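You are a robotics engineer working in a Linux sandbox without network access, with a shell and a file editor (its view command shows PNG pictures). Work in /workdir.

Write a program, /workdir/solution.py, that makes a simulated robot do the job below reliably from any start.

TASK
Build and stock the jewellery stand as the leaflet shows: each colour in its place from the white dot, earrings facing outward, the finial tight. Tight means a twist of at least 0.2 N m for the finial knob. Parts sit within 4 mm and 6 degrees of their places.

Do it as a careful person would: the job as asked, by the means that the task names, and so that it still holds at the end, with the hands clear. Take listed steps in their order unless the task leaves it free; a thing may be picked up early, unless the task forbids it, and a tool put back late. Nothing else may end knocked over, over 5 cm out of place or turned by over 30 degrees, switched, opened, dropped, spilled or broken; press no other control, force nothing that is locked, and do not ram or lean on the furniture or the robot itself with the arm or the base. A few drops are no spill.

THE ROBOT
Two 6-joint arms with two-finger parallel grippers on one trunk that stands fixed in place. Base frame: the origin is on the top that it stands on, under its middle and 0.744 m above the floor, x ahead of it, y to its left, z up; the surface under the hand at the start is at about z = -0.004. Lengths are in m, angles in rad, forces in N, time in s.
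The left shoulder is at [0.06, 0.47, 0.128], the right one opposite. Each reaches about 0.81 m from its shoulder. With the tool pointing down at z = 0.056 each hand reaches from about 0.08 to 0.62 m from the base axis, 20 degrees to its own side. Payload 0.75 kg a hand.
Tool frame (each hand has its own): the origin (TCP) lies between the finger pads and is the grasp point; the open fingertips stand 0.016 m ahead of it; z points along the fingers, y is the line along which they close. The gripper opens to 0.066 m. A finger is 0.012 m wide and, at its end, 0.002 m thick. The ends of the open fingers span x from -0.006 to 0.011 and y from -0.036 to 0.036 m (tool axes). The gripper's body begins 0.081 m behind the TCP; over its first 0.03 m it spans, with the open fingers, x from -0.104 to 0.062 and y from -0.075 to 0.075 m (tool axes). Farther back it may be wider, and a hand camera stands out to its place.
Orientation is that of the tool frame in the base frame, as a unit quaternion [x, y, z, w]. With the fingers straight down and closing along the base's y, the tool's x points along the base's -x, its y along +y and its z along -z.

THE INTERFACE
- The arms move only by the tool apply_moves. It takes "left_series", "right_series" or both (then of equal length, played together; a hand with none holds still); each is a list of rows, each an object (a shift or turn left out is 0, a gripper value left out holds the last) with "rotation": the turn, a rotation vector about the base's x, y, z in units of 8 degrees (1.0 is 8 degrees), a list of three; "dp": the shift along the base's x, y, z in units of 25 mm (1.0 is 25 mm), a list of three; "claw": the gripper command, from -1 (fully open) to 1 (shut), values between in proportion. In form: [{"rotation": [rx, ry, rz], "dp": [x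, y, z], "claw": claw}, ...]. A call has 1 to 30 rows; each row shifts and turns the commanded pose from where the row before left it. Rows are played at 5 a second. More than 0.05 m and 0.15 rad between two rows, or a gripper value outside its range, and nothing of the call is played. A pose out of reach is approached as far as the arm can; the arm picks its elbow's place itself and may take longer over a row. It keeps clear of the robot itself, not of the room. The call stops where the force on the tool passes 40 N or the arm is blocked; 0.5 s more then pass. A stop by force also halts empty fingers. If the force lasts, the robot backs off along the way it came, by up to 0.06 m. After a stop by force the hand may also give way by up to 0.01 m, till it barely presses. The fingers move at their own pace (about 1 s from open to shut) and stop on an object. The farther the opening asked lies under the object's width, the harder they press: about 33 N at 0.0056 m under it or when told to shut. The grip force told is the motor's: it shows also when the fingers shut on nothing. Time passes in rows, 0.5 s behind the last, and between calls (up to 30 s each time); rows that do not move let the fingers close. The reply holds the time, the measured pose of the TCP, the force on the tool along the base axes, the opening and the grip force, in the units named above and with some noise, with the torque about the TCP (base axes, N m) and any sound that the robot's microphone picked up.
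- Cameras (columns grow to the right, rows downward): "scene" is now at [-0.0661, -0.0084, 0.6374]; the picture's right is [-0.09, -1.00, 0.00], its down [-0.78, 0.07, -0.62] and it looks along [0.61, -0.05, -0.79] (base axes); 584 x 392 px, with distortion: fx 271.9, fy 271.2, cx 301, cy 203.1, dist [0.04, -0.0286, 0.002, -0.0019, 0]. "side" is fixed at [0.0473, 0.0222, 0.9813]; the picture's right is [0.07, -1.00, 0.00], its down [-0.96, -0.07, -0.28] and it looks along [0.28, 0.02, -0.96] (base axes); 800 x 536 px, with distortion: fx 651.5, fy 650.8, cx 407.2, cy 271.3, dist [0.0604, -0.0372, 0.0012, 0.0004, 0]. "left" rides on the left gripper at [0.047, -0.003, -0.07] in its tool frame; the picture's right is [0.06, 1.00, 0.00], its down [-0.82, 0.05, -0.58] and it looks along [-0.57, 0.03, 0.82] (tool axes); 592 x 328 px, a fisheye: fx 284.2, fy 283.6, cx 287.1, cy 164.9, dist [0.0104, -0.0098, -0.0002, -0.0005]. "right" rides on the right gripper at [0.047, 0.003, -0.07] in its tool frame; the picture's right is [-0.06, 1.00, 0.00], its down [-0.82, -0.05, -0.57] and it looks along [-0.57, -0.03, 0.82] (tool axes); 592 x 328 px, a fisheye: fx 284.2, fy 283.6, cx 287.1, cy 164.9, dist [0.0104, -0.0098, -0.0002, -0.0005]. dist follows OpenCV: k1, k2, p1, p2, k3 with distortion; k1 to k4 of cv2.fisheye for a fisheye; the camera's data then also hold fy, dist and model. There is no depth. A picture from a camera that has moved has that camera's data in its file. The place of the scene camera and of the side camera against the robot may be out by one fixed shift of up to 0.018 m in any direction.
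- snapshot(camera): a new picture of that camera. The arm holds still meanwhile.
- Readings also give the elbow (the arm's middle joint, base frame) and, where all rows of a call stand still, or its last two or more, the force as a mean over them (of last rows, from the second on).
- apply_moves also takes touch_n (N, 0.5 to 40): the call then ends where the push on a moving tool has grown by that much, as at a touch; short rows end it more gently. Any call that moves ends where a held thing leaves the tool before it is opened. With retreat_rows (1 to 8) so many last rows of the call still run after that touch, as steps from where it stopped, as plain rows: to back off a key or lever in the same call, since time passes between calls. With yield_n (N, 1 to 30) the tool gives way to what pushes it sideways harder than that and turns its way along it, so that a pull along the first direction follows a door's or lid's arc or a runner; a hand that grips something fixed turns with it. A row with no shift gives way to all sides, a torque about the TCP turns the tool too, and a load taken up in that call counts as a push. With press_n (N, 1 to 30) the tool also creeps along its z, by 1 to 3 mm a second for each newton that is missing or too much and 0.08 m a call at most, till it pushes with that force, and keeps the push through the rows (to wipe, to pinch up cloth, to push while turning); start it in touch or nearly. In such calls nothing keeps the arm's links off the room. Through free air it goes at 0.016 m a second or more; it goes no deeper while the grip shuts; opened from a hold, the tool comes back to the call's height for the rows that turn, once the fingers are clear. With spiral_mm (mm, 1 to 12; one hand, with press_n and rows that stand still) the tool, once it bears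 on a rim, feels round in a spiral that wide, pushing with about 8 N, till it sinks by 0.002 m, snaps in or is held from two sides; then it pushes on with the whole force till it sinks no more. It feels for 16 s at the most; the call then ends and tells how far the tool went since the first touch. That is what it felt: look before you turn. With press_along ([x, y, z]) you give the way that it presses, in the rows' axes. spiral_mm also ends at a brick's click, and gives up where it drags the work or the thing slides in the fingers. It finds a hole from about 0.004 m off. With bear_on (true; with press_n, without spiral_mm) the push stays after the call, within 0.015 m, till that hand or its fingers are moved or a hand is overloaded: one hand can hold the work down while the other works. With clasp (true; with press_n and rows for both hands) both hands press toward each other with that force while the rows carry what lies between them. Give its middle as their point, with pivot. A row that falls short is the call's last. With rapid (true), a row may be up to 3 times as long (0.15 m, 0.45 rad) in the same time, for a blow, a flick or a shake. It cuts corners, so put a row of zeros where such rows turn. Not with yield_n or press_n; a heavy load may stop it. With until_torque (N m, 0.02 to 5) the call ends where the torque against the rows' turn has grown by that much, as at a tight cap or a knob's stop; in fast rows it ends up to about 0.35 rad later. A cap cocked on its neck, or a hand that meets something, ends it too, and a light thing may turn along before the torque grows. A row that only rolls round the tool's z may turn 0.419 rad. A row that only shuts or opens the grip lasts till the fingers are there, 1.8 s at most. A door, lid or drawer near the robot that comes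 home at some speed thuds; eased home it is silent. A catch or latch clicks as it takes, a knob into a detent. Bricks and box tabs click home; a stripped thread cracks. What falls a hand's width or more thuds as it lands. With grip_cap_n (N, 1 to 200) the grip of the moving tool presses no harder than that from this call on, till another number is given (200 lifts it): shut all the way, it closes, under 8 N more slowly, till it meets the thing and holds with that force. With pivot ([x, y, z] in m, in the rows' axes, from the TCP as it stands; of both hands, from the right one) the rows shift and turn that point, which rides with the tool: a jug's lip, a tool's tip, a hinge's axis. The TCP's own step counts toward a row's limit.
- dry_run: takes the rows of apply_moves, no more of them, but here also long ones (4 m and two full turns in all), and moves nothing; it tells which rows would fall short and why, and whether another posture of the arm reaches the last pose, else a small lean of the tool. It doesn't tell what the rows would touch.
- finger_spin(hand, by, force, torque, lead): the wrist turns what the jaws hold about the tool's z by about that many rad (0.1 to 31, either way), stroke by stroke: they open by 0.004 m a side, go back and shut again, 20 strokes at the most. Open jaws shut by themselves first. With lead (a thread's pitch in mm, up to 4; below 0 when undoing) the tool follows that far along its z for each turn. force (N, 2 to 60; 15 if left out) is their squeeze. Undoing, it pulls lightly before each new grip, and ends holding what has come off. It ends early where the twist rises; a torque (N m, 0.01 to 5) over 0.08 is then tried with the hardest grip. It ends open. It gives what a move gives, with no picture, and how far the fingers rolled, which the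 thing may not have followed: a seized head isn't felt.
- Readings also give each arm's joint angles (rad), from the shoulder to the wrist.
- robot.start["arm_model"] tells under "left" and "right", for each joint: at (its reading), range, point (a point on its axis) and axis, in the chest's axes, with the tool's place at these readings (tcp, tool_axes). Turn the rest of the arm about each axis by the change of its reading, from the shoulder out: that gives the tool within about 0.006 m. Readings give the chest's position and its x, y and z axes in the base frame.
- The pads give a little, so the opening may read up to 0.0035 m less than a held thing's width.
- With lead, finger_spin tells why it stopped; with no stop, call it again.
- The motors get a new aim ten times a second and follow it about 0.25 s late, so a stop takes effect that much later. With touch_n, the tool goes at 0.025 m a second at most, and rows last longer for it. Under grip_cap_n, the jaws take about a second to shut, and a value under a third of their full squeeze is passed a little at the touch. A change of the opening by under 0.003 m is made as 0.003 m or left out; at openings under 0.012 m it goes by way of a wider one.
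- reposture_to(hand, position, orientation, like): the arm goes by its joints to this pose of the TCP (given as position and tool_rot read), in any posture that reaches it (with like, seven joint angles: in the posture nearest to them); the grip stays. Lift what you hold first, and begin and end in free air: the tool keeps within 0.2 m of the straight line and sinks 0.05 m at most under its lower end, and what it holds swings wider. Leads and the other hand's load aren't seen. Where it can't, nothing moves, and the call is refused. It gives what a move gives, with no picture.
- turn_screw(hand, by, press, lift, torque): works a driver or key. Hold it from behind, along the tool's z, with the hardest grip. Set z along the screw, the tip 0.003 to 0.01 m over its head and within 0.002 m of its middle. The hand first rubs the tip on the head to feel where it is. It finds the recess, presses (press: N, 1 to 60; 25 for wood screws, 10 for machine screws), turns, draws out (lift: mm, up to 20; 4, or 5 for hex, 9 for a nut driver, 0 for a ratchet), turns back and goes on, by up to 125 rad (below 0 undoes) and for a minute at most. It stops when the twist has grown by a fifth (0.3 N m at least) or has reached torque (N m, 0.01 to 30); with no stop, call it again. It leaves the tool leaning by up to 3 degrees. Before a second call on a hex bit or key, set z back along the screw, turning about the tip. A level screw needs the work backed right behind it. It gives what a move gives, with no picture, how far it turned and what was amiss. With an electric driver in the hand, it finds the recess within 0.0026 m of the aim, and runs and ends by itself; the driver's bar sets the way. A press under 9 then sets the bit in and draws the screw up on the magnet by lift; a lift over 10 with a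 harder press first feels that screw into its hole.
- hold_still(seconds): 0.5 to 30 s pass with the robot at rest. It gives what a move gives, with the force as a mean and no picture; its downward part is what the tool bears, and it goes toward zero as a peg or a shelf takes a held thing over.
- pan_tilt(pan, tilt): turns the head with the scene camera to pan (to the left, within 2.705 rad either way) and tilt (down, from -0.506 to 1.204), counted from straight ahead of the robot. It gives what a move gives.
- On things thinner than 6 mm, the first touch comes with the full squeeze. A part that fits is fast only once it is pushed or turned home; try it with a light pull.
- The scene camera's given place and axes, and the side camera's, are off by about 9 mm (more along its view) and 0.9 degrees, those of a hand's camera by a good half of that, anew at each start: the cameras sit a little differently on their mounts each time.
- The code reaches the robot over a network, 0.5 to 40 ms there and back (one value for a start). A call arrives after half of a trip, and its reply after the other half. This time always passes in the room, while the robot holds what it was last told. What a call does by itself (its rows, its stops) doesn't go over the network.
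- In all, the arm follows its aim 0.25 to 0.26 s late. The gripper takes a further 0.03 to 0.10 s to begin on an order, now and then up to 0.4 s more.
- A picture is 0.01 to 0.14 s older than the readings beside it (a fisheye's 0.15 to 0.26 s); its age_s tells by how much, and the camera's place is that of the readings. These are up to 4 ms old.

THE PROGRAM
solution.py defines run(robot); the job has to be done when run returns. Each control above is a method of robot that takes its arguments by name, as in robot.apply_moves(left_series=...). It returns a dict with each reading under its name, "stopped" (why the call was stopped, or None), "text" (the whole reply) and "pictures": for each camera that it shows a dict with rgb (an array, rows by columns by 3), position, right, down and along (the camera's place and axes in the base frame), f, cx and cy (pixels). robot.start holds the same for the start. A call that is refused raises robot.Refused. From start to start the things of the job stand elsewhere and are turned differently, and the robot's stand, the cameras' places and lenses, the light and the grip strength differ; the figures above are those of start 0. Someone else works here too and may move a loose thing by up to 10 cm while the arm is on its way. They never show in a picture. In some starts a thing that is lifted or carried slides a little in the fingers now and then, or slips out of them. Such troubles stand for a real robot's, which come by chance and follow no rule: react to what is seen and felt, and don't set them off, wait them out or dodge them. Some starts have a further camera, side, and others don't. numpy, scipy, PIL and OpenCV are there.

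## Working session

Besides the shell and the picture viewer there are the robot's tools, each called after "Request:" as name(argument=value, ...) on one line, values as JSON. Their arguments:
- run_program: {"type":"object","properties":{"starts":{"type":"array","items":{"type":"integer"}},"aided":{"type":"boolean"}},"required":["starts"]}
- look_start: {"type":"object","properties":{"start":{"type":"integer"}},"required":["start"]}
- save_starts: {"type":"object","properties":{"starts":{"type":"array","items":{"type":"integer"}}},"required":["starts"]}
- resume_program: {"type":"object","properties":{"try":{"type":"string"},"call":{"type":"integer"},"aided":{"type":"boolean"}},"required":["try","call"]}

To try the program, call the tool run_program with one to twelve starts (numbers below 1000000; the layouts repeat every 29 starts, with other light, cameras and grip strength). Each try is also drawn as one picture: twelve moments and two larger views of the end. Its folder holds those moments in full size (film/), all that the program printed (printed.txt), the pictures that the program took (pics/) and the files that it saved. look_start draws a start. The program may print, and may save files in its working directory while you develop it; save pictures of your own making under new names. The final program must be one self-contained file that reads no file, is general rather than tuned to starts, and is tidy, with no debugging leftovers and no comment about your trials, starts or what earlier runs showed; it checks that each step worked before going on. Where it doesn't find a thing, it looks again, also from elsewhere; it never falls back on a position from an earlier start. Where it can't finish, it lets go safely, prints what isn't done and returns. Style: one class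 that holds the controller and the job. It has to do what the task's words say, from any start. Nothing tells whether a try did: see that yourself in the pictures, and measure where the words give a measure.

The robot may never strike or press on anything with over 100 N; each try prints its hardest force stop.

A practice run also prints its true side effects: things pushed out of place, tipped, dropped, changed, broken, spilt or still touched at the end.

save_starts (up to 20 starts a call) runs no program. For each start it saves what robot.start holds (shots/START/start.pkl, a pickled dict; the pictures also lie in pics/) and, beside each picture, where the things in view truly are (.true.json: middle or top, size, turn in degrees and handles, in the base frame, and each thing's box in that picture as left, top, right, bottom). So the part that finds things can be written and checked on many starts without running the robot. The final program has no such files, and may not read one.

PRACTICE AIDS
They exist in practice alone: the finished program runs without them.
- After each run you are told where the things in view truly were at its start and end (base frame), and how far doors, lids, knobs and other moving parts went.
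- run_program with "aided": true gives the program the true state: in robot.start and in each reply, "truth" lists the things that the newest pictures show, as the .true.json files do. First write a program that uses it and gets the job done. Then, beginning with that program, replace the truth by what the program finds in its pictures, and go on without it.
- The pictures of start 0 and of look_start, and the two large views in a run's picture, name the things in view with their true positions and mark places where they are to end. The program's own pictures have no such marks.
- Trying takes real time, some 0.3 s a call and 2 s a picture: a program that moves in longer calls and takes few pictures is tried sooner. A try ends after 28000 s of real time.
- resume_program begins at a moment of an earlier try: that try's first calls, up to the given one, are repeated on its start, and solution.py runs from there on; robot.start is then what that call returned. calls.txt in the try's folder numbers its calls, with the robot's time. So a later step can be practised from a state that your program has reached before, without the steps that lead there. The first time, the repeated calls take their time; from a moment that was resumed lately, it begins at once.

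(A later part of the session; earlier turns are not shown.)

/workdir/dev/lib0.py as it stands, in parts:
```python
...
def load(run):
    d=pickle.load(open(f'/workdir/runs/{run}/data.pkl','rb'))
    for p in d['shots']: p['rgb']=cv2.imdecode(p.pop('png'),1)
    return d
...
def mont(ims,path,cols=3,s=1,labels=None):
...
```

Request:
run_program(starts=[3,5,9,10,13,16,19,20,23,24,27,28], aided=true)

```text
start 3: the program ran to its end; ended at 118 s after 66 calls; force stops 0; side effects: none; picture: runs/012_start3/film.png
truly, at the start (base frame, m): jewellery stand base middle [0.332, 0.002, 0.008], turned -94.0 degrees; stand post middle [0.231, -0.178, 0.092], turned 129.0 degrees; ring tier middle [0.437, 0.266, 0.025], turned -39.0 degrees; header sign middle [0.465, -0.01, 0.007], turned -107.0 degrees; ring cone middle [0.197, -0.081, 0.019], turned 8.0 degrees; resin ring middle [0.137, -0.106, 0.0], turned 21.0 degrees; ring cone middle [0.533, -0.196, 0.019], turned -87.0 degrees; resin ring middle [0.579, -0.285, 0.0], turned -85.0 degrees; ring cone middle [0.292, -0.175, 0.019], turned -154.0 degrees; resin ring middle [0.388, -0.398, 0.0], turned 68.0 degrees; ring cone middle [0.312, -0.344, 0.019], turned 80.0 degrees; resin ring middle [0.219, -0.126, 0.0], turned -19.0 degrees; drop earring card middle [0.26, 0.259, 0.029], turned -111.0 degrees; drop earring card middle [0.192, 0.211, 0.029], turned -111.0 degrees; drop earring card middle [0.241, 0.341, 0.029], turned -111.0 degrees; drop earring card middle [0.235, 0.195, 0.029], turned -111.0 degrees
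truly, at the end (base frame, m): jewellery stand base middle [0.332, 0.002, 0.008], turned -94.0 degrees; stand post middle [0.231, -0.178, 0.092], turned 129.0 degrees; ring tier middle [0.437, 0.266, 0.025], turned -39.0 degrees; header sign middle [0.465, -0.01, 0.007], turned -107.0 degrees; ring cone middle [0.197, -0.081, 0.019], turned 8.0 degrees; resin ring middle [0.137, -0.106, 0.0], turned 21.0 degrees; ring cone middle [0.533, -0.196, 0.019], turned -87.0 degrees; resin ring middle [0.579, -0.285, 0.0], turned -85.0 degrees; ring cone middle [0.292, -0.175, 0.019], turned -154.0 degrees; resin ring middle [0.388, -0.398, 0.0], turned 68.0 degrees; ring cone middle [0.312, -0.344, 0.019], turned 80.0 degrees; resin ring middle [0.219, -0.126, 0.0], turned -19.0 degrees; drop earring card middle [0.26, 0.259, 0.029], turned -111.0 degrees; drop earring card middle [0.192, 0.211, 0.029], turned -111.0 degrees; drop earring card middle [0.241, 0.341, 0.029], turned -111.0 degrees; drop earring card middle [0.235, 0.195, 0.029], turned -111.0 degrees
0.79 0.81 0.81 0.84 0.84 0.76 0.83 0.84 0.77 0.78 0.80 0.73 0.78 0.71 0.74 0.74

start 5: the program ran to its end; ended at 111 s after 67 calls; force stops 0; side effects: none; picture: runs/012_start5/film.png
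truly, at the start (base frame, m): jewellery stand base middle [0.284, 0.121, 0.01], turned -23.0 degrees; stand post middle [0.317, -0.24, 0.097], turned -73.0 degrees; ring tier middle [0.423, 0.391, 0.028], turned -72.0 degrees; header sign middle [0.546, -0.041, 0.01], turned -105.0 degrees; ring cone middle [0.223, -0.107, 0.022], turned 91.0 degrees; resin ring middle [0.278, -0.295, 0.002], turned -112.0 degrees; ring cone middle [0.21, -0.242, 0.022], turned -116.0 degrees; resin ring middle [0.091, -0.187, 0.002], turned -32.0 degrees; ring cone middle [0.294, -0.058, 0.007], turned -134.0 degrees; resin ring middle [0.173, -0.121, 0.002], turned 2.0 degrees; ring cone middle [0.254, -0.204, 0.022], turned 52.0 degrees; resin ring middle [0.453, -0.266, 0.002], turned 113.0 degrees; drop earring card middle [0.25, 0.378, 0.032], turned -114.0 degrees; drop earring card middle [0.177, 0.331, 0.032], turned -114.0 degrees; drop earring card middle [0.235, 0.463, 0.032], turned -114.0 degrees; drop earring card middle [0.221, 0.312, 0.032], turned -114.0 degrees
truly, at the end (base frame, m): jewellery stand base middle [0.284, 0.121, 0.01], turned -23.0 degrees; stand post middle [0.317, -0.24, 0.097], turned -73.0 degrees; ring tier middle [0.423, 0.391, 0.028], turned -72.0 degrees; header sign middle [0.546, -0.041, 0.01], turned -105.0 degrees; ring cone middle [0.223, -0.107, 0.022], turned 91.0 degrees; resin ring middle [0.278, -0.295, 0.002], turned -112.0 degrees; ring cone middle [0.21, -0.242, 0.022], turned -116.0 degrees; resin ring middle [0.091, -0.187, 0.002], turned -32.0 degrees; ring cone middle [0.294, -0.058, 0.007], turned -134.0 degrees; resin ring middle [0.173, -0.121, 0.002], turned 2.0 degrees; ring cone middle [0.254, -0.204, 0.022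], turned 52.0 degrees; resin ring middle [0.453, -0.266, 0.002], turned 113.0 degrees; drop earring card middle [0.25, 0.378, 0.032], turned -114.0 degrees; drop earring card middle [0.177, 0.331, 0.032], turned -114.0 degrees; drop earring card middle [0.235, 0.463, 0.032], turned -114.0 degrees; drop earring card middle [0.221, 0.312, 0.032], turned -114.0 degrees
0.86 0.89 0.72 0.74 0.83 0.72 0.75 0.82 0.80 0.84 0.82 0.86 0.83 0.72 0.72 0.88

start 9: the program ran to its end; ended at 106 s after 66 calls; force stops 0; side effects: none; picture: runs/012_start9/film.png
truly, at the start (base frame, m): jewellery stand base middle [0.177, -0.002, 0.009], turned 96.0 degrees; stand post middle [0.46, -0.201, 0.09], turned 29.0 degrees; ring tier middle [0.406, 0.293, 0.025], turned 88.0 degrees; header sign middle [0.45, 0.1, 0.009], turned -81.0 degrees; ring cone middle [0.21, -0.201, 0.02], turned -78.0 degrees; resin ring middle [0.178, -0.247, 0.001], turned -26.0 degrees; ring cone middle [0.313, -0.302, 0.006], turned 179.0 degrees; resin ring middle [0.239, -0.313, 0.001], turned 142.0 degrees; ring cone middle [0.453, -0.283, 0.02], turned -164.0 degrees; resin ring middle [0.423, -0.29, 0.001], turned -33.0 degrees; ring cone middle [0.205, -0.153, 0.02], turned -13.0 degrees; resin ring middle [0.266, -0.175, 0.001], turned -52.0 degrees; drop earring card middle [0.268, 0.298, 0.029], turned -79.0 degrees; drop earring card middle [0.238, 0.224, 0.029], turned -79.0 degrees; drop earring card middle [0.211, 0.355, 0.029], turned -79.0 degrees; drop earring card middle [0.281, 0.233, 0.029], turned -79.0 degrees
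truly, at the end (base frame, m): jewellery stand base middle [0.177, -0.002, 0.009], turned 96.0 degrees; stand post middle [0.46, -0.201, 0.09], turned 29.0 degrees; ring tier middle [0.406, 0.293, 0.025], turned 88.0 degrees; header sign middle [0.45, 0.1, 0.009], turned -81.0 degrees; ring cone middle [0.21, -0.201, 0.02], turned -78.0 degrees; resin ring middle [0.178, -0.247, 0.001], turned -26.0 degrees; ring cone middle [0.313, -0.302, 0.006], turned 179.0 degrees; resin ring middle [0.239, -0.313, 0.001], turned 142.0 degrees; ring cone middle [0.453, -0.283, 0.02], turned -164.0 degrees; resin ring middle [0.423, -0.29, 0.001], turned -33.0 degrees; ring cone middle [0.205, -0.153, 0.02], turned -13.0 degrees; resin ring middle [0.266, -0.175, 0.001], turned -52.0 degrees; drop earring card middle [0.268, 0.298, 0.029], turned -79.0 degrees; drop earring card middle [0.238, 0.224, 0.029], turned -79.0 degrees; drop earring card middle [0.211, 0.355, 0.029], turned -79.0 degrees; drop earring card middle [0.281, 0.233, 0.029], turned -79.0 degrees
0.85 0.80 0.82 0.81 0.83 0.82 0.84 0.82 0.86 0.78 0.76 0.81 0.79 0.75 0.88 0.78

start 10: the program ran to its end; ended at 126 s after 69 calls; force stops 0; side effects: none; picture: runs/012_start10/film.png
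truly, at the start (base frame, m): jewellery stand base middle [0.35, 0.113, 0.005], turned -96.0 degrees; stand post middle [0.337, -0.165, 0.09], turned 175.0 degrees; ring tier middle [0.463, 0.358, 0.022], turned -66.0 degrees; header sign middle [0.506, 0.047, 0.005], turned -83.0 degrees; ring cone middle [0.247, -0.035, 0.017], turned -164.0 degrees; resin ring middle [0.596, -0.092, -0.003], turned -170.0 degrees; ring cone middle [0.312, -0.267, 0.017], turned 63.0 degrees; resin ring middle [0.511, -0.244, -0.003], turned 86.0 degrees; ring cone middle [0.333, -0.317, 0.017], turned 61.0 degrees; resin ring middle [0.312, -0.115, -0.003], turned -83.0 degrees; ring cone middle [0.411, 0.022, 0.002], turned -72.0 degrees; resin ring middle [0.314, -0.02, -0.003], turned 118.0 degrees; drop earring card middle [0.326, 0.401, 0.026], turned -78.0 degrees; drop earring card middle [0.295, 0.323, 0.026], turned -78.0 degrees; drop earring card middle [0.266, 0.46, 0.026], turned -78.0 degrees; drop earring card middle [0.34, 0.333, 0.026], turned -78.0 degrees
truly, at the end (base frame, m): jewellery stand base middle [0.35, 0.113, 0.005], turned -96.0 degrees; stand post middle [0.337, -0.165, 0.09], turned 175.0 degrees; ring tier middle [0.463, 0.358, 0.022], turned -66.0 degrees; header sign middle [0.506, 0.047, 0.005], turned -83.0 degrees; ring cone middle [0.247, -0.035, 0.017], turned -164.0 degrees; resin ring middle [0.596, -0.092, -0.003], turned -170.0 degrees; ring cone middle [0.312, -0.267, 0.017], turned 63.0 degrees; resin ring middle [0.511, -0.244, -0.003], turned 86.0 degrees; ring cone middle [0.333, -0.317, 0.017], turned 61.0 degrees; resin ring middle [0.312, -0.115, -0.003], turned -83.0 degrees; ring cone middle [0.411, 0.022, 0.002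], turned -72.0 degrees; resin ring middle [0.314, -0.02, -0.003], turned 118.0 degrees; drop earring card middle [0.326, 0.401, 0.026], turned -78.0 degrees; drop earring card middle [0.295, 0.323, 0.026], turned -78.0 degrees; drop earring card middle [0.266, 0.46, 0.026], turned -78.0 degrees; drop earring card middle [0.34, 0.333, 0.026], turned -78.0 degrees
0.85 0.86 0.86 0.82 0.86 0.80 0.86 0.82 0.80 0.83 0.86 0.76 0.82 0.84 0.77 0.84

start 13: the program ran to its end; ended at 117 s after 67 calls; force stops 0; side effects: none; picture: runs/012_start13/film.png
truly, at the start (base frame, m): jewellery stand base middle [0.32, 0.023, 0.003], turned -169.0 degrees; stand post middle [0.54, -0.298, 0.084], turned -133.0 degrees; ring tier middle [0.415, 0.312, 0.019], turned 1.0 degrees; header sign middle [0.462, 0.021, 0.003], turned -70.0 degrees; ring cone middle [0.432, -0.38, 0.014], turned -20.0 degrees; resin ring middle [0.146, -0.297, -0.005], turned -165.0 degrees; ring cone middle [0.243, -0.126, 0.014], turned -40.0 degrees; resin ring middle [0.313, -0.31, -0.005], turned 115.0 degrees; ring cone middle [0.366, -0.371, 0.014], turned -66.0 degrees; resin ring middle [0.378, -0.107, -0.005], turned 9.0 degrees; ring cone middle [0.45, -0.111, 0.014], turned 164.0 degrees; resin ring middle [0.629, -0.317, -0.005], turned 10.0 degrees; drop earring card middle [0.241, 0.273, 0.023], turned -78.0 degrees; drop earring card middle [0.212, 0.198, 0.023], turned -78.0 degrees; drop earring card middle [0.183, 0.329, 0.023], turned -78.0 degrees; drop earring card middle [0.255, 0.207, 0.023], turned -78.0 degrees
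truly, at the end (base frame, m): jewellery stand base middle [0.32, 0.023, 0.003], turned -169.0 degrees; stand post middle [0.54, -0.298, 0.084], turned -133.0 degrees; ring tier middle [0.415, 0.312, 0.019], turned 1.0 degrees; header sign middle [0.462, 0.021, 0.003], turned -70.0 degrees; ring cone middle [0.432, -0.38, 0.014], turned -20.0 degrees; resin ring middle [0.146, -0.297, -0.005], turned -165.0 degrees; ring cone middle [0.243, -0.126, 0.014], turned -40.0 degrees; resin ring middle [0.313, -0.31, -0.005], turned 115.0 degrees; ring cone middle [0.366, -0.371, 0.014], turned -66.0 degrees; resin ring middle [0.378, -0.107, -0.005], turned 9.0 degrees; ring cone middle [0.45, -0.111, 0.014], turned 164.0 degrees; resin ring middle [0.629, -0.317, -0.005], turned 10.0 degrees; drop earring card middle [0.241, 0.273, 0.023], turned -78.0 degrees; drop earring card middle [0.212, 0.198, 0.023], turned -78.0 degrees; drop earring card middle [0.183, 0.329, 0.023], turned -78.0 degrees; drop earring card middle [0.255, 0.207, 0.023], turned -78.0 degrees
0.82 0.85 0.76 0.77 0.74 0.82 0.81 0.82 0.87 0.88 0.77 0.78 0.85 0.79 0.84 0.85

start 16: the program ran to its end; ended at 116 s after 66 calls; force stops 0; side effects: none; picture: runs/012_start16/film.png
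truly, at the start (base frame, m): jewellery stand base middle [0.224, -0.048, 0.009], turned 155.0 degrees; stand post middle [0.58, -0.35, 0.093], turned -82.0 degrees; ring tier middle [0.468, 0.19, 0.026], turned -72.0 degrees; header sign middle [0.528, -0.224, 0.009], turned -122.0 degrees; ring cone middle [0.229, -0.226, 0.021], turned 16.0 degrees; resin ring middle [0.344, -0.415, 0.001], turned -92.0 degrees; ring cone middle [0.506, -0.069, 0.021], turned 54.0 degrees; resin ring middle [0.464, 0.077, 0.001], turned -165.0 degrees; ring cone middle [0.507, -0.313, 0.006], turned -74.0 degrees; resin ring middle [0.325, -0.35, 0.001], turned 12.0 degrees; ring cone middle [0.253, -0.284, 0.021], turned 95.0 degrees; resin ring middle [0.44, -0.023, 0.001], turned -66.0 degrees; drop earring card middle [0.358, 0.261, 0.03], turned -94.0 degrees; drop earring card middle [0.307, 0.196, 0.03], turned -94.0 degrees; drop earring card middle [0.317, 0.333, 0.03], turned -94.0 degrees; drop earring card middle [0.353, 0.193, 0.03], turned -94.0 degrees
truly, at the end (base frame, m): jewellery stand base middle [0.224, -0.048, 0.009], turned 155.0 degrees; stand post middle [0.58, -0.35, 0.093], turned -82.0 degrees; ring tier middle [0.468, 0.19, 0.026], turned -72.0 degrees; header sign middle [0.528, -0.224, 0.009], turned -122.0 degrees; ring cone middle [0.229, -0.226, 0.021], turned 16.0 degrees; resin ring middle [0.344, -0.415, 0.001], turned -92.0 degrees; ring cone middle [0.506, -0.069, 0.021], turned 54.0 degrees; resin ring middle [0.464, 0.077, 0.001], turned -165.0 degrees; ring cone middle [0.507, -0.313, 0.006], turned -74.0 degrees; resin ring middle [0.325, -0.35, 0.001], turned 12.0 degrees; ring cone middle [0.253, -0.284, 0.021], turned 95.0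 degrees; resin ring middle [0.44, -0.023, 0.001], turned -66.0 degrees; drop earring card middle [0.358, 0.261, 0.03], turned -94.0 degrees; drop earring card middle [0.307, 0.196, 0.03], turned -94.0 degrees; drop earring card middle [0.317, 0.333, 0.03], turned -94.0 degrees; drop earring card middle [0.353, 0.193, 0.03], turned -94.0 degrees
0.83 0.85 0.83 0.79 0.78 0.83 0.82 0.83 0.85 0.84 0.77 0.81 0.79 0.90 0.73 0.84

start 19: the program ran to its end; ended at 126 s after 68 calls; force stops 0; side effects: none; picture: runs/012_start19/film.png
truly, at the start (base frame, m): jewellery stand base middle [0.33, 0.099, 0.011], turned -101.0 degrees; stand post middle [0.166, -0.288, 0.092], turned -175.0 degrees; ring tier middle [0.46, 0.329, 0.027], turned -88.0 degrees; header sign middle [0.468, 0.024, 0.011], turned -103.0 degrees; ring cone middle [0.354, -0.041, 0.022], turned -1.0 degrees; resin ring middle [0.206, -0.083, 0.003], turned -104.0 degrees; ring cone middle [0.264, -0.028, 0.022], turned 17.0 degrees; resin ring middle [0.121, 0.042, 0.003], turned 152.0 degrees; ring cone middle [0.301, -0.284, 0.008], turned 170.0 degrees; resin ring middle [0.071, -0.081, 0.003], turned 60.0 degrees; ring cone middle [0.332, -0.295, 0.022], turned -164.0 degrees; resin ring middle [0.487, -0.272, 0.003], turned 114.0 degrees; drop earring card middle [0.312, 0.379, 0.031], turned -78.0 degrees; drop earring card middle [0.281, 0.304, 0.031], turned -78.0 degrees; drop earring card middle [0.254, 0.435, 0.031], turned -78.0 degrees; drop earring card middle [0.325, 0.314, 0.031], turned -78.0 degrees
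truly, at the end (base frame, m): jewellery stand base middle [0.33, 0.099, 0.011], turned -101.0 degrees; stand post middle [0.166, -0.288, 0.092], turned -175.0 degrees; ring tier middle [0.46, 0.329, 0.027], turned -88.0 degrees; header sign middle [0.468, 0.024, 0.011], turned -103.0 degrees; ring cone middle [0.354, -0.041, 0.022], turned -1.0 degrees; resin ring middle [0.206, -0.083, 0.003], turned -104.0 degrees; ring cone middle [0.264, -0.028, 0.022], turned 17.0 degrees; resin ring middle [0.121, 0.042, 0.003], turned 152.0 degrees; ring cone middle [0.301, -0.284, 0.008], turned 170.0 degrees; resin ring middle [0.071, -0.081, 0.003], turned 60.0 degrees; ring cone middle [0.332, -0.295, 0.022], turned -164.0 degrees; resin ring middle [0.487, -0.272, 0.003], turned 114.0 degrees; drop earring card middle [0.312, 0.379, 0.031], turned -78.0 degrees; drop earring card middle [0.281, 0.304, 0.031], turned -78.0 degrees; drop earring card middle [0.254, 0.435, 0.031], turned -78.0 degrees; drop earring card middle [0.325, 0.314, 0.031], turned -78.0 degrees
0.83 0.84 0.83 0.79 0.82 0.83 0.83 0.87 0.81 0.74 0.80 0.78 0.70 0.80 0.72 0.86

start 20: the program ran to its end; ended at 124 s after 66 calls; force stops 0; side effects: none; picture: runs/012_start20/film.png
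truly, at the start (base frame, m): jewellery stand base middle [0.259, 0.082, 0.01], turned -85.0 degrees; stand post middle [0.201, -0.23, 0.093], turned 31.0 degrees; ring tier middle [0.386, 0.323, 0.027], turned -75.0 degrees; header sign middle [0.417, 0.146, 0.01], turned -40.0 degrees; ring cone middle [0.238, -0.086, 0.021], turned 168.0 degrees; resin ring middle [0.11, 0.031, 0.002], turned 164.0 degrees; ring cone middle [0.18, -0.145, 0.021], turned -131.0 degrees; resin ring middle [0.091, 0.123, 0.002], turned 25.0 degrees; ring cone middle [0.379, -0.258, 0.021], turned 128.0 degrees; resin ring middle [0.187, -0.05, 0.002], turned -3.0 degrees; ring cone middle [0.518, -0.109, 0.007], turned -9.0 degrees; resin ring middle [0.473, -0.054, 0.002], turned 12.0 degrees; drop earring card middle [0.241, 0.333, 0.031], turned -93.0 degrees; drop earring card middle [0.192, 0.267, 0.031], turned -93.0 degrees; drop earring card middle [0.199, 0.404, 0.031], turned -93.0 degrees; drop earring card middle [0.237, 0.265, 0.031], turned -93.0 degrees
truly, at the end (base frame, m): jewellery stand base middle [0.259, 0.082, 0.01], turned -85.0 degrees; stand post middle [0.201, -0.23, 0.093], turned 31.0 degrees; ring tier middle [0.386, 0.323, 0.027], turned -75.0 degrees; header sign middle [0.417, 0.146, 0.01], turned -40.0 degrees; ring cone middle [0.238, -0.086, 0.021], turned 168.0 degrees; resin ring middle [0.11, 0.031, 0.002], turned 164.0 degrees; ring cone middle [0.18, -0.145, 0.021], turned -131.0 degrees; resin ring middle [0.091, 0.123, 0.002], turned 25.0 degrees; ring cone middle [0.379, -0.258, 0.021], turned 128.0 degrees; resin ring middle [0.187, -0.05, 0.002], turned -3.0 degrees; ring cone middle [0.518, -0.109, 0.007], turned -9.0 degrees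; resin ring middle [0.473, -0.054, 0.002], turned 12.0 degrees; drop earring card middle [0.241, 0.333, 0.031], turned -93.0 degrees; drop earring card middle [0.192, 0.267, 0.031], turned -93.0 degrees; drop earring card middle [0.199, 0.404, 0.031], turned -93.0 degrees; drop earring card middle [0.237, 0.265, 0.031], turned -93.0 degrees
0.83 0.85 0.84 0.81 0.87 0.83 0.78 0.76 0.79 0.86 0.69 0.79 0.82 0.76 0.84 0.65

start 23: the program crashed; ended at 77 s after 51 calls; force stops 1, the hardest at 46 N; side effects: none; picture: runs/012_start23/film.png
truly, at the start (base frame, m): jewellery stand base middle [0.274, 0.057, 0.005], turned -157.0 degrees; stand post middle [0.061, -0.171, 0.087], turned 63.0 degrees; ring tier middle [0.4, 0.334, 0.022], turned 90.0 degrees; header sign middle [0.436, 0.109, 0.005], turned -80.0 degrees; ring cone middle [0.425, -0.314, 0.016], turned 166.0 degrees; resin ring middle [0.316, -0.268, -0.003], turned 39.0 degrees; ring cone middle [0.305, -0.182, 0.002], turned 73.0 degrees; resin ring middle [0.231, -0.183, -0.003], turned -80.0 degrees; ring cone middle [0.164, -0.111, 0.016], turned 98.0 degrees; resin ring middle [0.131, -0.247, -0.003], turned 138.0 degrees; ring cone middle [0.212, -0.285, 0.016], turned -23.0 degrees; resin ring middle [0.289, -0.197, -0.003], turned 9.0 degrees; drop earring card middle [0.237, 0.316, 0.026], turned -81.0 degrees; drop earring card middle [0.202, 0.242, 0.026], turned -81.0 degrees; drop earring card middle [0.182, 0.377, 0.026], turned -81.0 degrees; drop earring card middle [0.247, 0.248, 0.026], turned -81.0 degrees
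truly, at the end (base frame, m): jewellery stand base middle [0.274, 0.057, 0.005], turned -157.0 degrees; stand post middle [0.061, -0.171, 0.087], turned 63.0 degrees; ring tier middle [0.4, 0.334, 0.022], turned 90.0 degrees; header sign middle [0.436, 0.109, 0.005], turned -80.0 degrees; ring cone middle [0.425, -0.314, 0.016], turned 166.0 degrees; resin ring middle [0.316, -0.268, -0.003], turned 39.0 degrees; ring cone middle [0.305, -0.182, 0.002], turned 73.0 degrees; resin ring middle [0.231, -0.183, -0.003], turned -80.0 degrees; ring cone middle [0.164, -0.111, 0.016], turned 98.0 degrees; resin ring middle [0.131, -0.247, -0.003], turned 138.0 degrees; ring cone middle [0.212, -0.285, 0.016], turned -23.0 degrees; resin ring middle [0.289, -0.197, -0.003], turned 9.0 degrees; drop earring card middle [0.237, 0.316, 0.026], turned -81.0 degrees; drop earring card middle [0.202, 0.242, 0.026], turned -81.0 degrees; drop earring card middle [0.182, 0.377, 0.026], turned -81.0 degrees; drop earring card middle [0.247, 0.248, 0.026], turned -81.0 degrees
0.85 0.83 0.83 0.80 0.78 0.84 0.80 0.88 0.82 0.88 0.85 0.87 0.72 0.67 Traceback (most recent call last):
  File "<frozen runpy>", line 203, in _run_module_as_main
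  File "<frozen runpy>", line 88, in _run_code
  File "solution.py", line 25, in run
    q=S.pop(0 if k==0 else int(np.argmin([norm((q-a.q)*W) for q in S]))); b.travel(a,q); f=b.measure(b.snap(a),b.base); print('%.2f'%f.share,end=' ')
                                                                          ~~~~~~~~^^^^^
  File "/workdir/dev/core.py", line 632, in travel
    raise Unfinished("the " + arm.name + " arm was stopped on its way")
core.Unfinished: the right arm was stopped on its way

start 24: the program ran to its end; ended at 127 s after 67 calls; force stops 0; side effects: none; picture: runs/012_start24/film.png
truly, at the start (base frame, m): jewellery stand base middle [0.331, -0.072, 0.009], turned -95.0 degrees; stand post middle [0.448, -0.267, 0.094], turned 14.0 degrees; ring tier middle [0.391, 0.126, 0.026], turned 124.0 degrees; header sign middle [0.479, -0.157, 0.009], turned 79.0 degrees; ring cone middle [0.487, -0.342, 0.006], turned 79.0 degrees; resin ring middle [0.183, -0.179, 0.001], turned -25.0 degrees; ring cone middle [0.302, -0.275, 0.021], turned -141.0 degrees; resin ring middle [0.265, -0.485, 0.001], turned 106.0 degrees; ring cone middle [0.296, -0.203, 0.021], turned 151.0 degrees; resin ring middle [0.223, -0.257, 0.001], turned 80.0 degrees; ring cone middle [0.378, -0.444, 0.021], turned -125.0 degrees; resin ring middle [0.237, -0.433, 0.001], turned -65.0 degrees; drop earring card middle [0.26, 0.202, 0.03], turned -84.0 degrees; drop earring card middle [0.222, 0.127, 0.03], turned -84.0 degrees; drop earring card middle [0.207, 0.266, 0.03], turned -84.0 degrees; drop earring card middle [0.268, 0.132, 0.03], turned -84.0 degrees
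truly, at the end (base frame, m): jewellery stand base middle [0.331, -0.072, 0.009], turned -95.0 degrees; stand post middle [0.448, -0.267, 0.094], turned 14.0 degrees; ring tier middle [0.391, 0.126, 0.026], turned 124.0 degrees; header sign middle [0.479, -0.157, 0.009], turned 79.0 degrees; ring cone middle [0.487, -0.342, 0.006], turned 79.0 degrees; resin ring middle [0.183, -0.179, 0.001], turned -25.0 degrees; ring cone middle [0.302, -0.275, 0.021], turned -141.0 degrees; resin ring middle [0.265, -0.485, 0.001], turned 106.0 degrees; ring cone middle [0.296, -0.203, 0.021], turned 151.0 degrees; resin ring middle [0.223, -0.257, 0.001], turned 80.0 degrees; ring cone middle [0.378, -0.444, 0.021], turned -125.0 degrees; resin ring middle [0.237, -0.433, 0.001], turned -65.0 degrees; drop earring card middle [0.26, 0.202, 0.03], turned -84.0 degrees; drop earring card middle [0.222, 0.127, 0.03], turned -84.0 degrees; drop earring card middle [0.207, 0.266, 0.03], turned -84.0 degrees; drop earring card middle [0.268, 0.132, 0.03], turned -84.0 degrees
0.76 0.81 0.78 0.16 0.75 0.67 0.69 0.72 0.80 0.78 0.77 0.80 0.83 0.76 0.82 0.75

start 27: the program ran to its end; ended at 111 s after 67 calls; force stops 0; side effects: none; picture: runs/012_start27/film.png
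truly, at the start (base frame, m): jewellery stand base middle [0.329, 0.156, 0.009], turned -84.0 degrees; stand post middle [0.64, -0.024, 0.096], turned -90.0 degrees; ring tier middle [0.4, 0.378, 0.027], turned -71.0 degrees; header sign middle [0.484, 0.193, 0.009], turned -104.0 degrees; ring cone middle [0.311, 0.025, 0.021], turned 82.0 degrees; resin ring middle [0.303, -0.208, 0.001], turned -130.0 degrees; ring cone middle [0.514, -0.005, 0.021], turned -122.0 degrees; resin ring middle [0.192, 0.075, 0.001], turned -16.0 degrees; ring cone middle [0.443, -0.237, 0.021], turned -47.0 degrees; resin ring middle [0.314, -0.137, 0.001], turned -177.0 degrees; ring cone middle [0.11, -0.188, 0.006], turned 133.0 degrees; resin ring middle [0.167, -0.168, 0.001], turned 95.0 degrees; drop earring card middle [0.285, 0.416, 0.031], turned -82.0 degrees; drop earring card middle [0.247, 0.339, 0.031], turned -82.0 degrees; drop earring card middle [0.227, 0.481, 0.031], turned -82.0 degrees; drop earring card middle [0.294, 0.345, 0.031], turned -82.0 degrees
truly, at the end (base frame, m): jewellery stand base middle [0.329, 0.156, 0.009], turned -84.0 degrees; stand post middle [0.64, -0.024, 0.096], turned -90.0 degrees; ring tier middle [0.4, 0.378, 0.027], turned -71.0 degrees; header sign middle [0.484, 0.193, 0.009], turned -104.0 degrees; ring cone middle [0.311, 0.025, 0.021], turned 82.0 degrees; resin ring middle [0.303, -0.208, 0.001], turned -130.0 degrees; ring cone middle [0.514, -0.005, 0.021], turned -122.0 degrees; resin ring middle [0.192, 0.075, 0.001], turned -16.0 degrees; ring cone middle [0.443, -0.237, 0.021], turned -47.0 degrees; resin ring middle [0.314, -0.137, 0.001], turned -177.0 degrees; ring cone middle [0.11, -0.188, 0.006], turned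 133.0 degrees; resin ring middle [0.167, -0.168, 0.001], turned 95.0 degrees; drop earring card middle [0.285, 0.416, 0.031], turned -82.0 degrees; drop earring card middle [0.247, 0.339, 0.031], turned -82.0 degrees; drop earring card middle [0.227, 0.481, 0.031], turned -82.0 degrees; drop earring card middle [0.294, 0.345, 0.031], turned -82.0 degrees
0.83 0.86 0.85 0.80 0.80 0.84 0.82 0.86 0.88 0.82 0.80 0.81 0.86 0.85 0.85 0.80

start 28: the program ran to its end; ended at 118 s after 67 calls; force stops 0; side effects: none; picture: runs/012_start28/film.png
truly, at the start (base frame, m): jewellery stand base middle [0.184, 0.036, 0.011], turned 84.0 degrees; stand post middle [0.505, -0.133, 0.097], turned 25.0 degrees; ring tier middle [0.386, 0.32, 0.029], turned -124.0 degrees; header sign middle [0.524, -0.017, 0.011], turned -85.0 degrees; ring cone middle [0.306, -0.254, 0.023], turned -38.0 degrees; resin ring middle [0.242, -0.307, 0.003], turned 78.0 degrees; ring cone middle [0.383, -0.003, 0.023], turned -116.0 degrees; resin ring middle [0.361, 0.108, 0.003], turned -32.0 degrees; ring cone middle [0.345, 0.146, 0.008], turned -19.0 degrees; resin ring middle [0.185, -0.18, 0.003], turned 62.0 degrees; ring cone middle [0.423, -0.353, 0.008], turned -177.0 degrees; resin ring middle [0.324, -0.109, 0.003], turned 55.0 degrees; drop earring card middle [0.244, 0.276, 0.033], turned -95.0 degrees; drop earring card middle [0.19, 0.209, 0.033], turned -95.0 degrees; drop earring card middle [0.203, 0.352, 0.033], turned -95.0 degrees; drop earring card middle [0.237, 0.205, 0.033], turned -95.0 degrees
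truly, at the end (base frame, m): jewellery stand base middle [0.184, 0.036, 0.011], turned 84.0 degrees; stand post middle [0.505, -0.133, 0.097], turned 25.0 degrees; ring tier middle [0.386, 0.32, 0.029], turned -124.0 degrees; header sign middle [0.524, -0.017, 0.011], turned -85.0 degrees; ring cone middle [0.306, -0.254, 0.023], turned -38.0 degrees; resin ring middle [0.242, -0.307, 0.003], turned 78.0 degrees; ring cone middle [0.383, -0.003, 0.023], turned -116.0 degrees; resin ring middle [0.361, 0.108, 0.003], turned -32.0 degrees; ring cone middle [0.345, 0.146, 0.008], turned -19.0 degrees; resin ring middle [0.185, -0.18, 0.003], turned 62.0 degrees; ring cone middle [0.423, -0.353, 0.008], turned -177.0 degrees; resin ring middle [0.324, -0.109, 0.003], turned 55.0 degrees; drop earring card middle [0.244, 0.276, 0.033], turned -95.0 degrees; drop earring card middle [0.19, 0.209, 0.033], turned -95.0 degrees; drop earring card middle [0.203, 0.352, 0.033], turned -95.0 degrees; drop earring card middle [0.237, 0.205, 0.033], turned -95.0 degrees
0.83 0.79 0.74 0.75 0.78 0.83 0.81 0.81 0.80 0.87 0.77 0.77 0.87 0.74 0.80 0.83
```

```bash
cd /workdir/dev; cat > /tmp/a.py <<'E'
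import sys,glob; sys.path.insert(0,'/workdir/dev')
from util import *
ims=[];L=[]
for f in sorted(glob.glob('/workdir/runs/012_*')):
    d=load(f.split('/')[-1]); ims.append(d['shots'][0]['rgb'][30:350,50:550]); L.append(f.split('start')[-1])
mont(ims,'/tmp/v/a.png',4,1,L)
E
python /tmp/a.py
```

```text
(no output)
```

View /tmp/v/a.png

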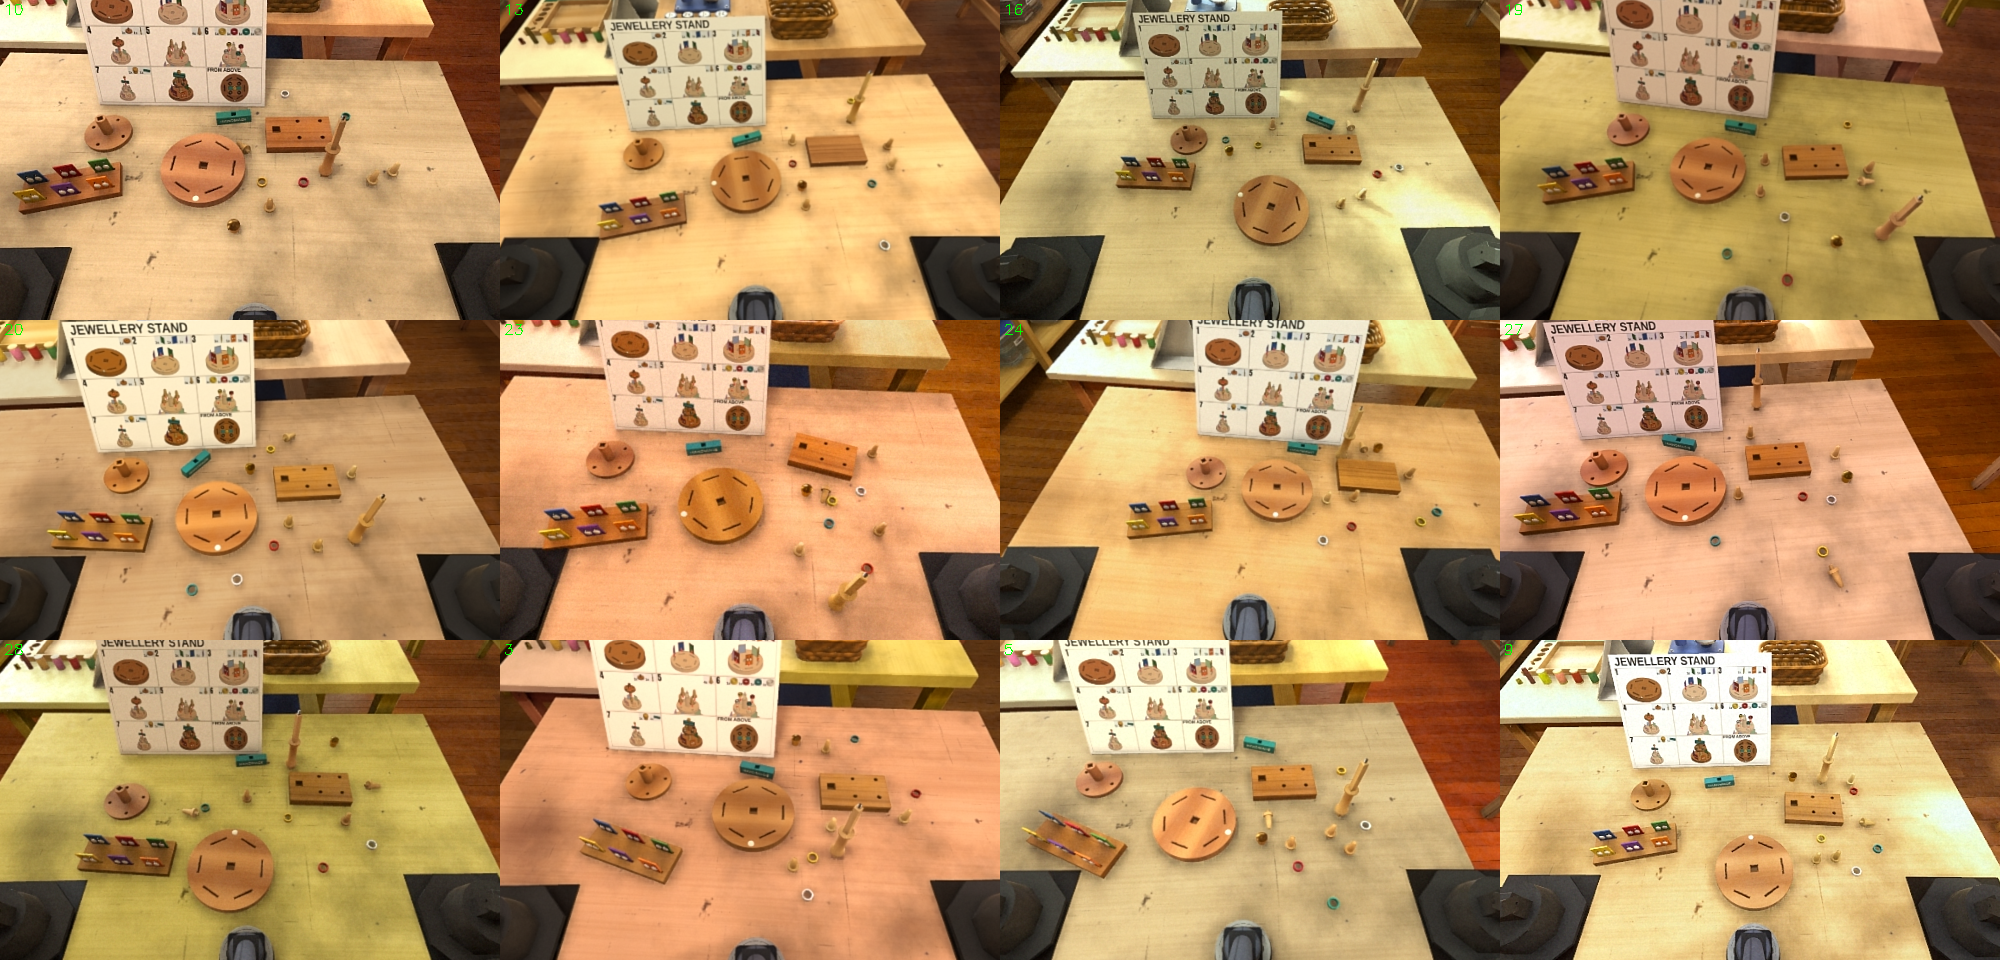

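```bash
cd /workdir && ls dev dev/src runs && wc -l dev/src/*.py && cat dev/build.sh
```

```text
dev:
__pycache__
ba.py
build.sh
c1.py
c2.py
c3.py
collect.py
core.py
g1.py
g2.py
g3.py
g4.py
g5.py
g6.py
g7.py
geo.py
j1.py
k0.py
lib0.py
mont.py
rec.py
src
truth.py
up.py
util.py
vis0.py

dev/src:
1_geom.py
2_shapes.py
3_vision.py
4_est.py
5_move.py

runs:
004_start0
005_start0
005_start12
005_start26
006_start0
007_start0
007_start1
008_start0
009_start0
010_start0
011_start0
012_start10
012_start13
012_start16
012_start19
012_start20
012_start23
012_start24
012_start27
012_start28
012_start3
012_start5
012_start9
  124 dev/src/1_geom.py
  108 dev/src/2_shapes.py
  150 dev/src/3_vision.py
  157 dev/src/4_est.py
   99 dev/src/5_move.py
  638 total
#!/bin/bash
cd /workdir/dev; python - <<'P'
import glob
out=''
for f in sorted(glob.glob('src/*.py')):
    t=open(f).read().strip('\n')+'\n'
    out+=('' if not out else '\n' if t.startswith('    ') else '\n\n')+t
open('core.py','w').write(out)
P
```

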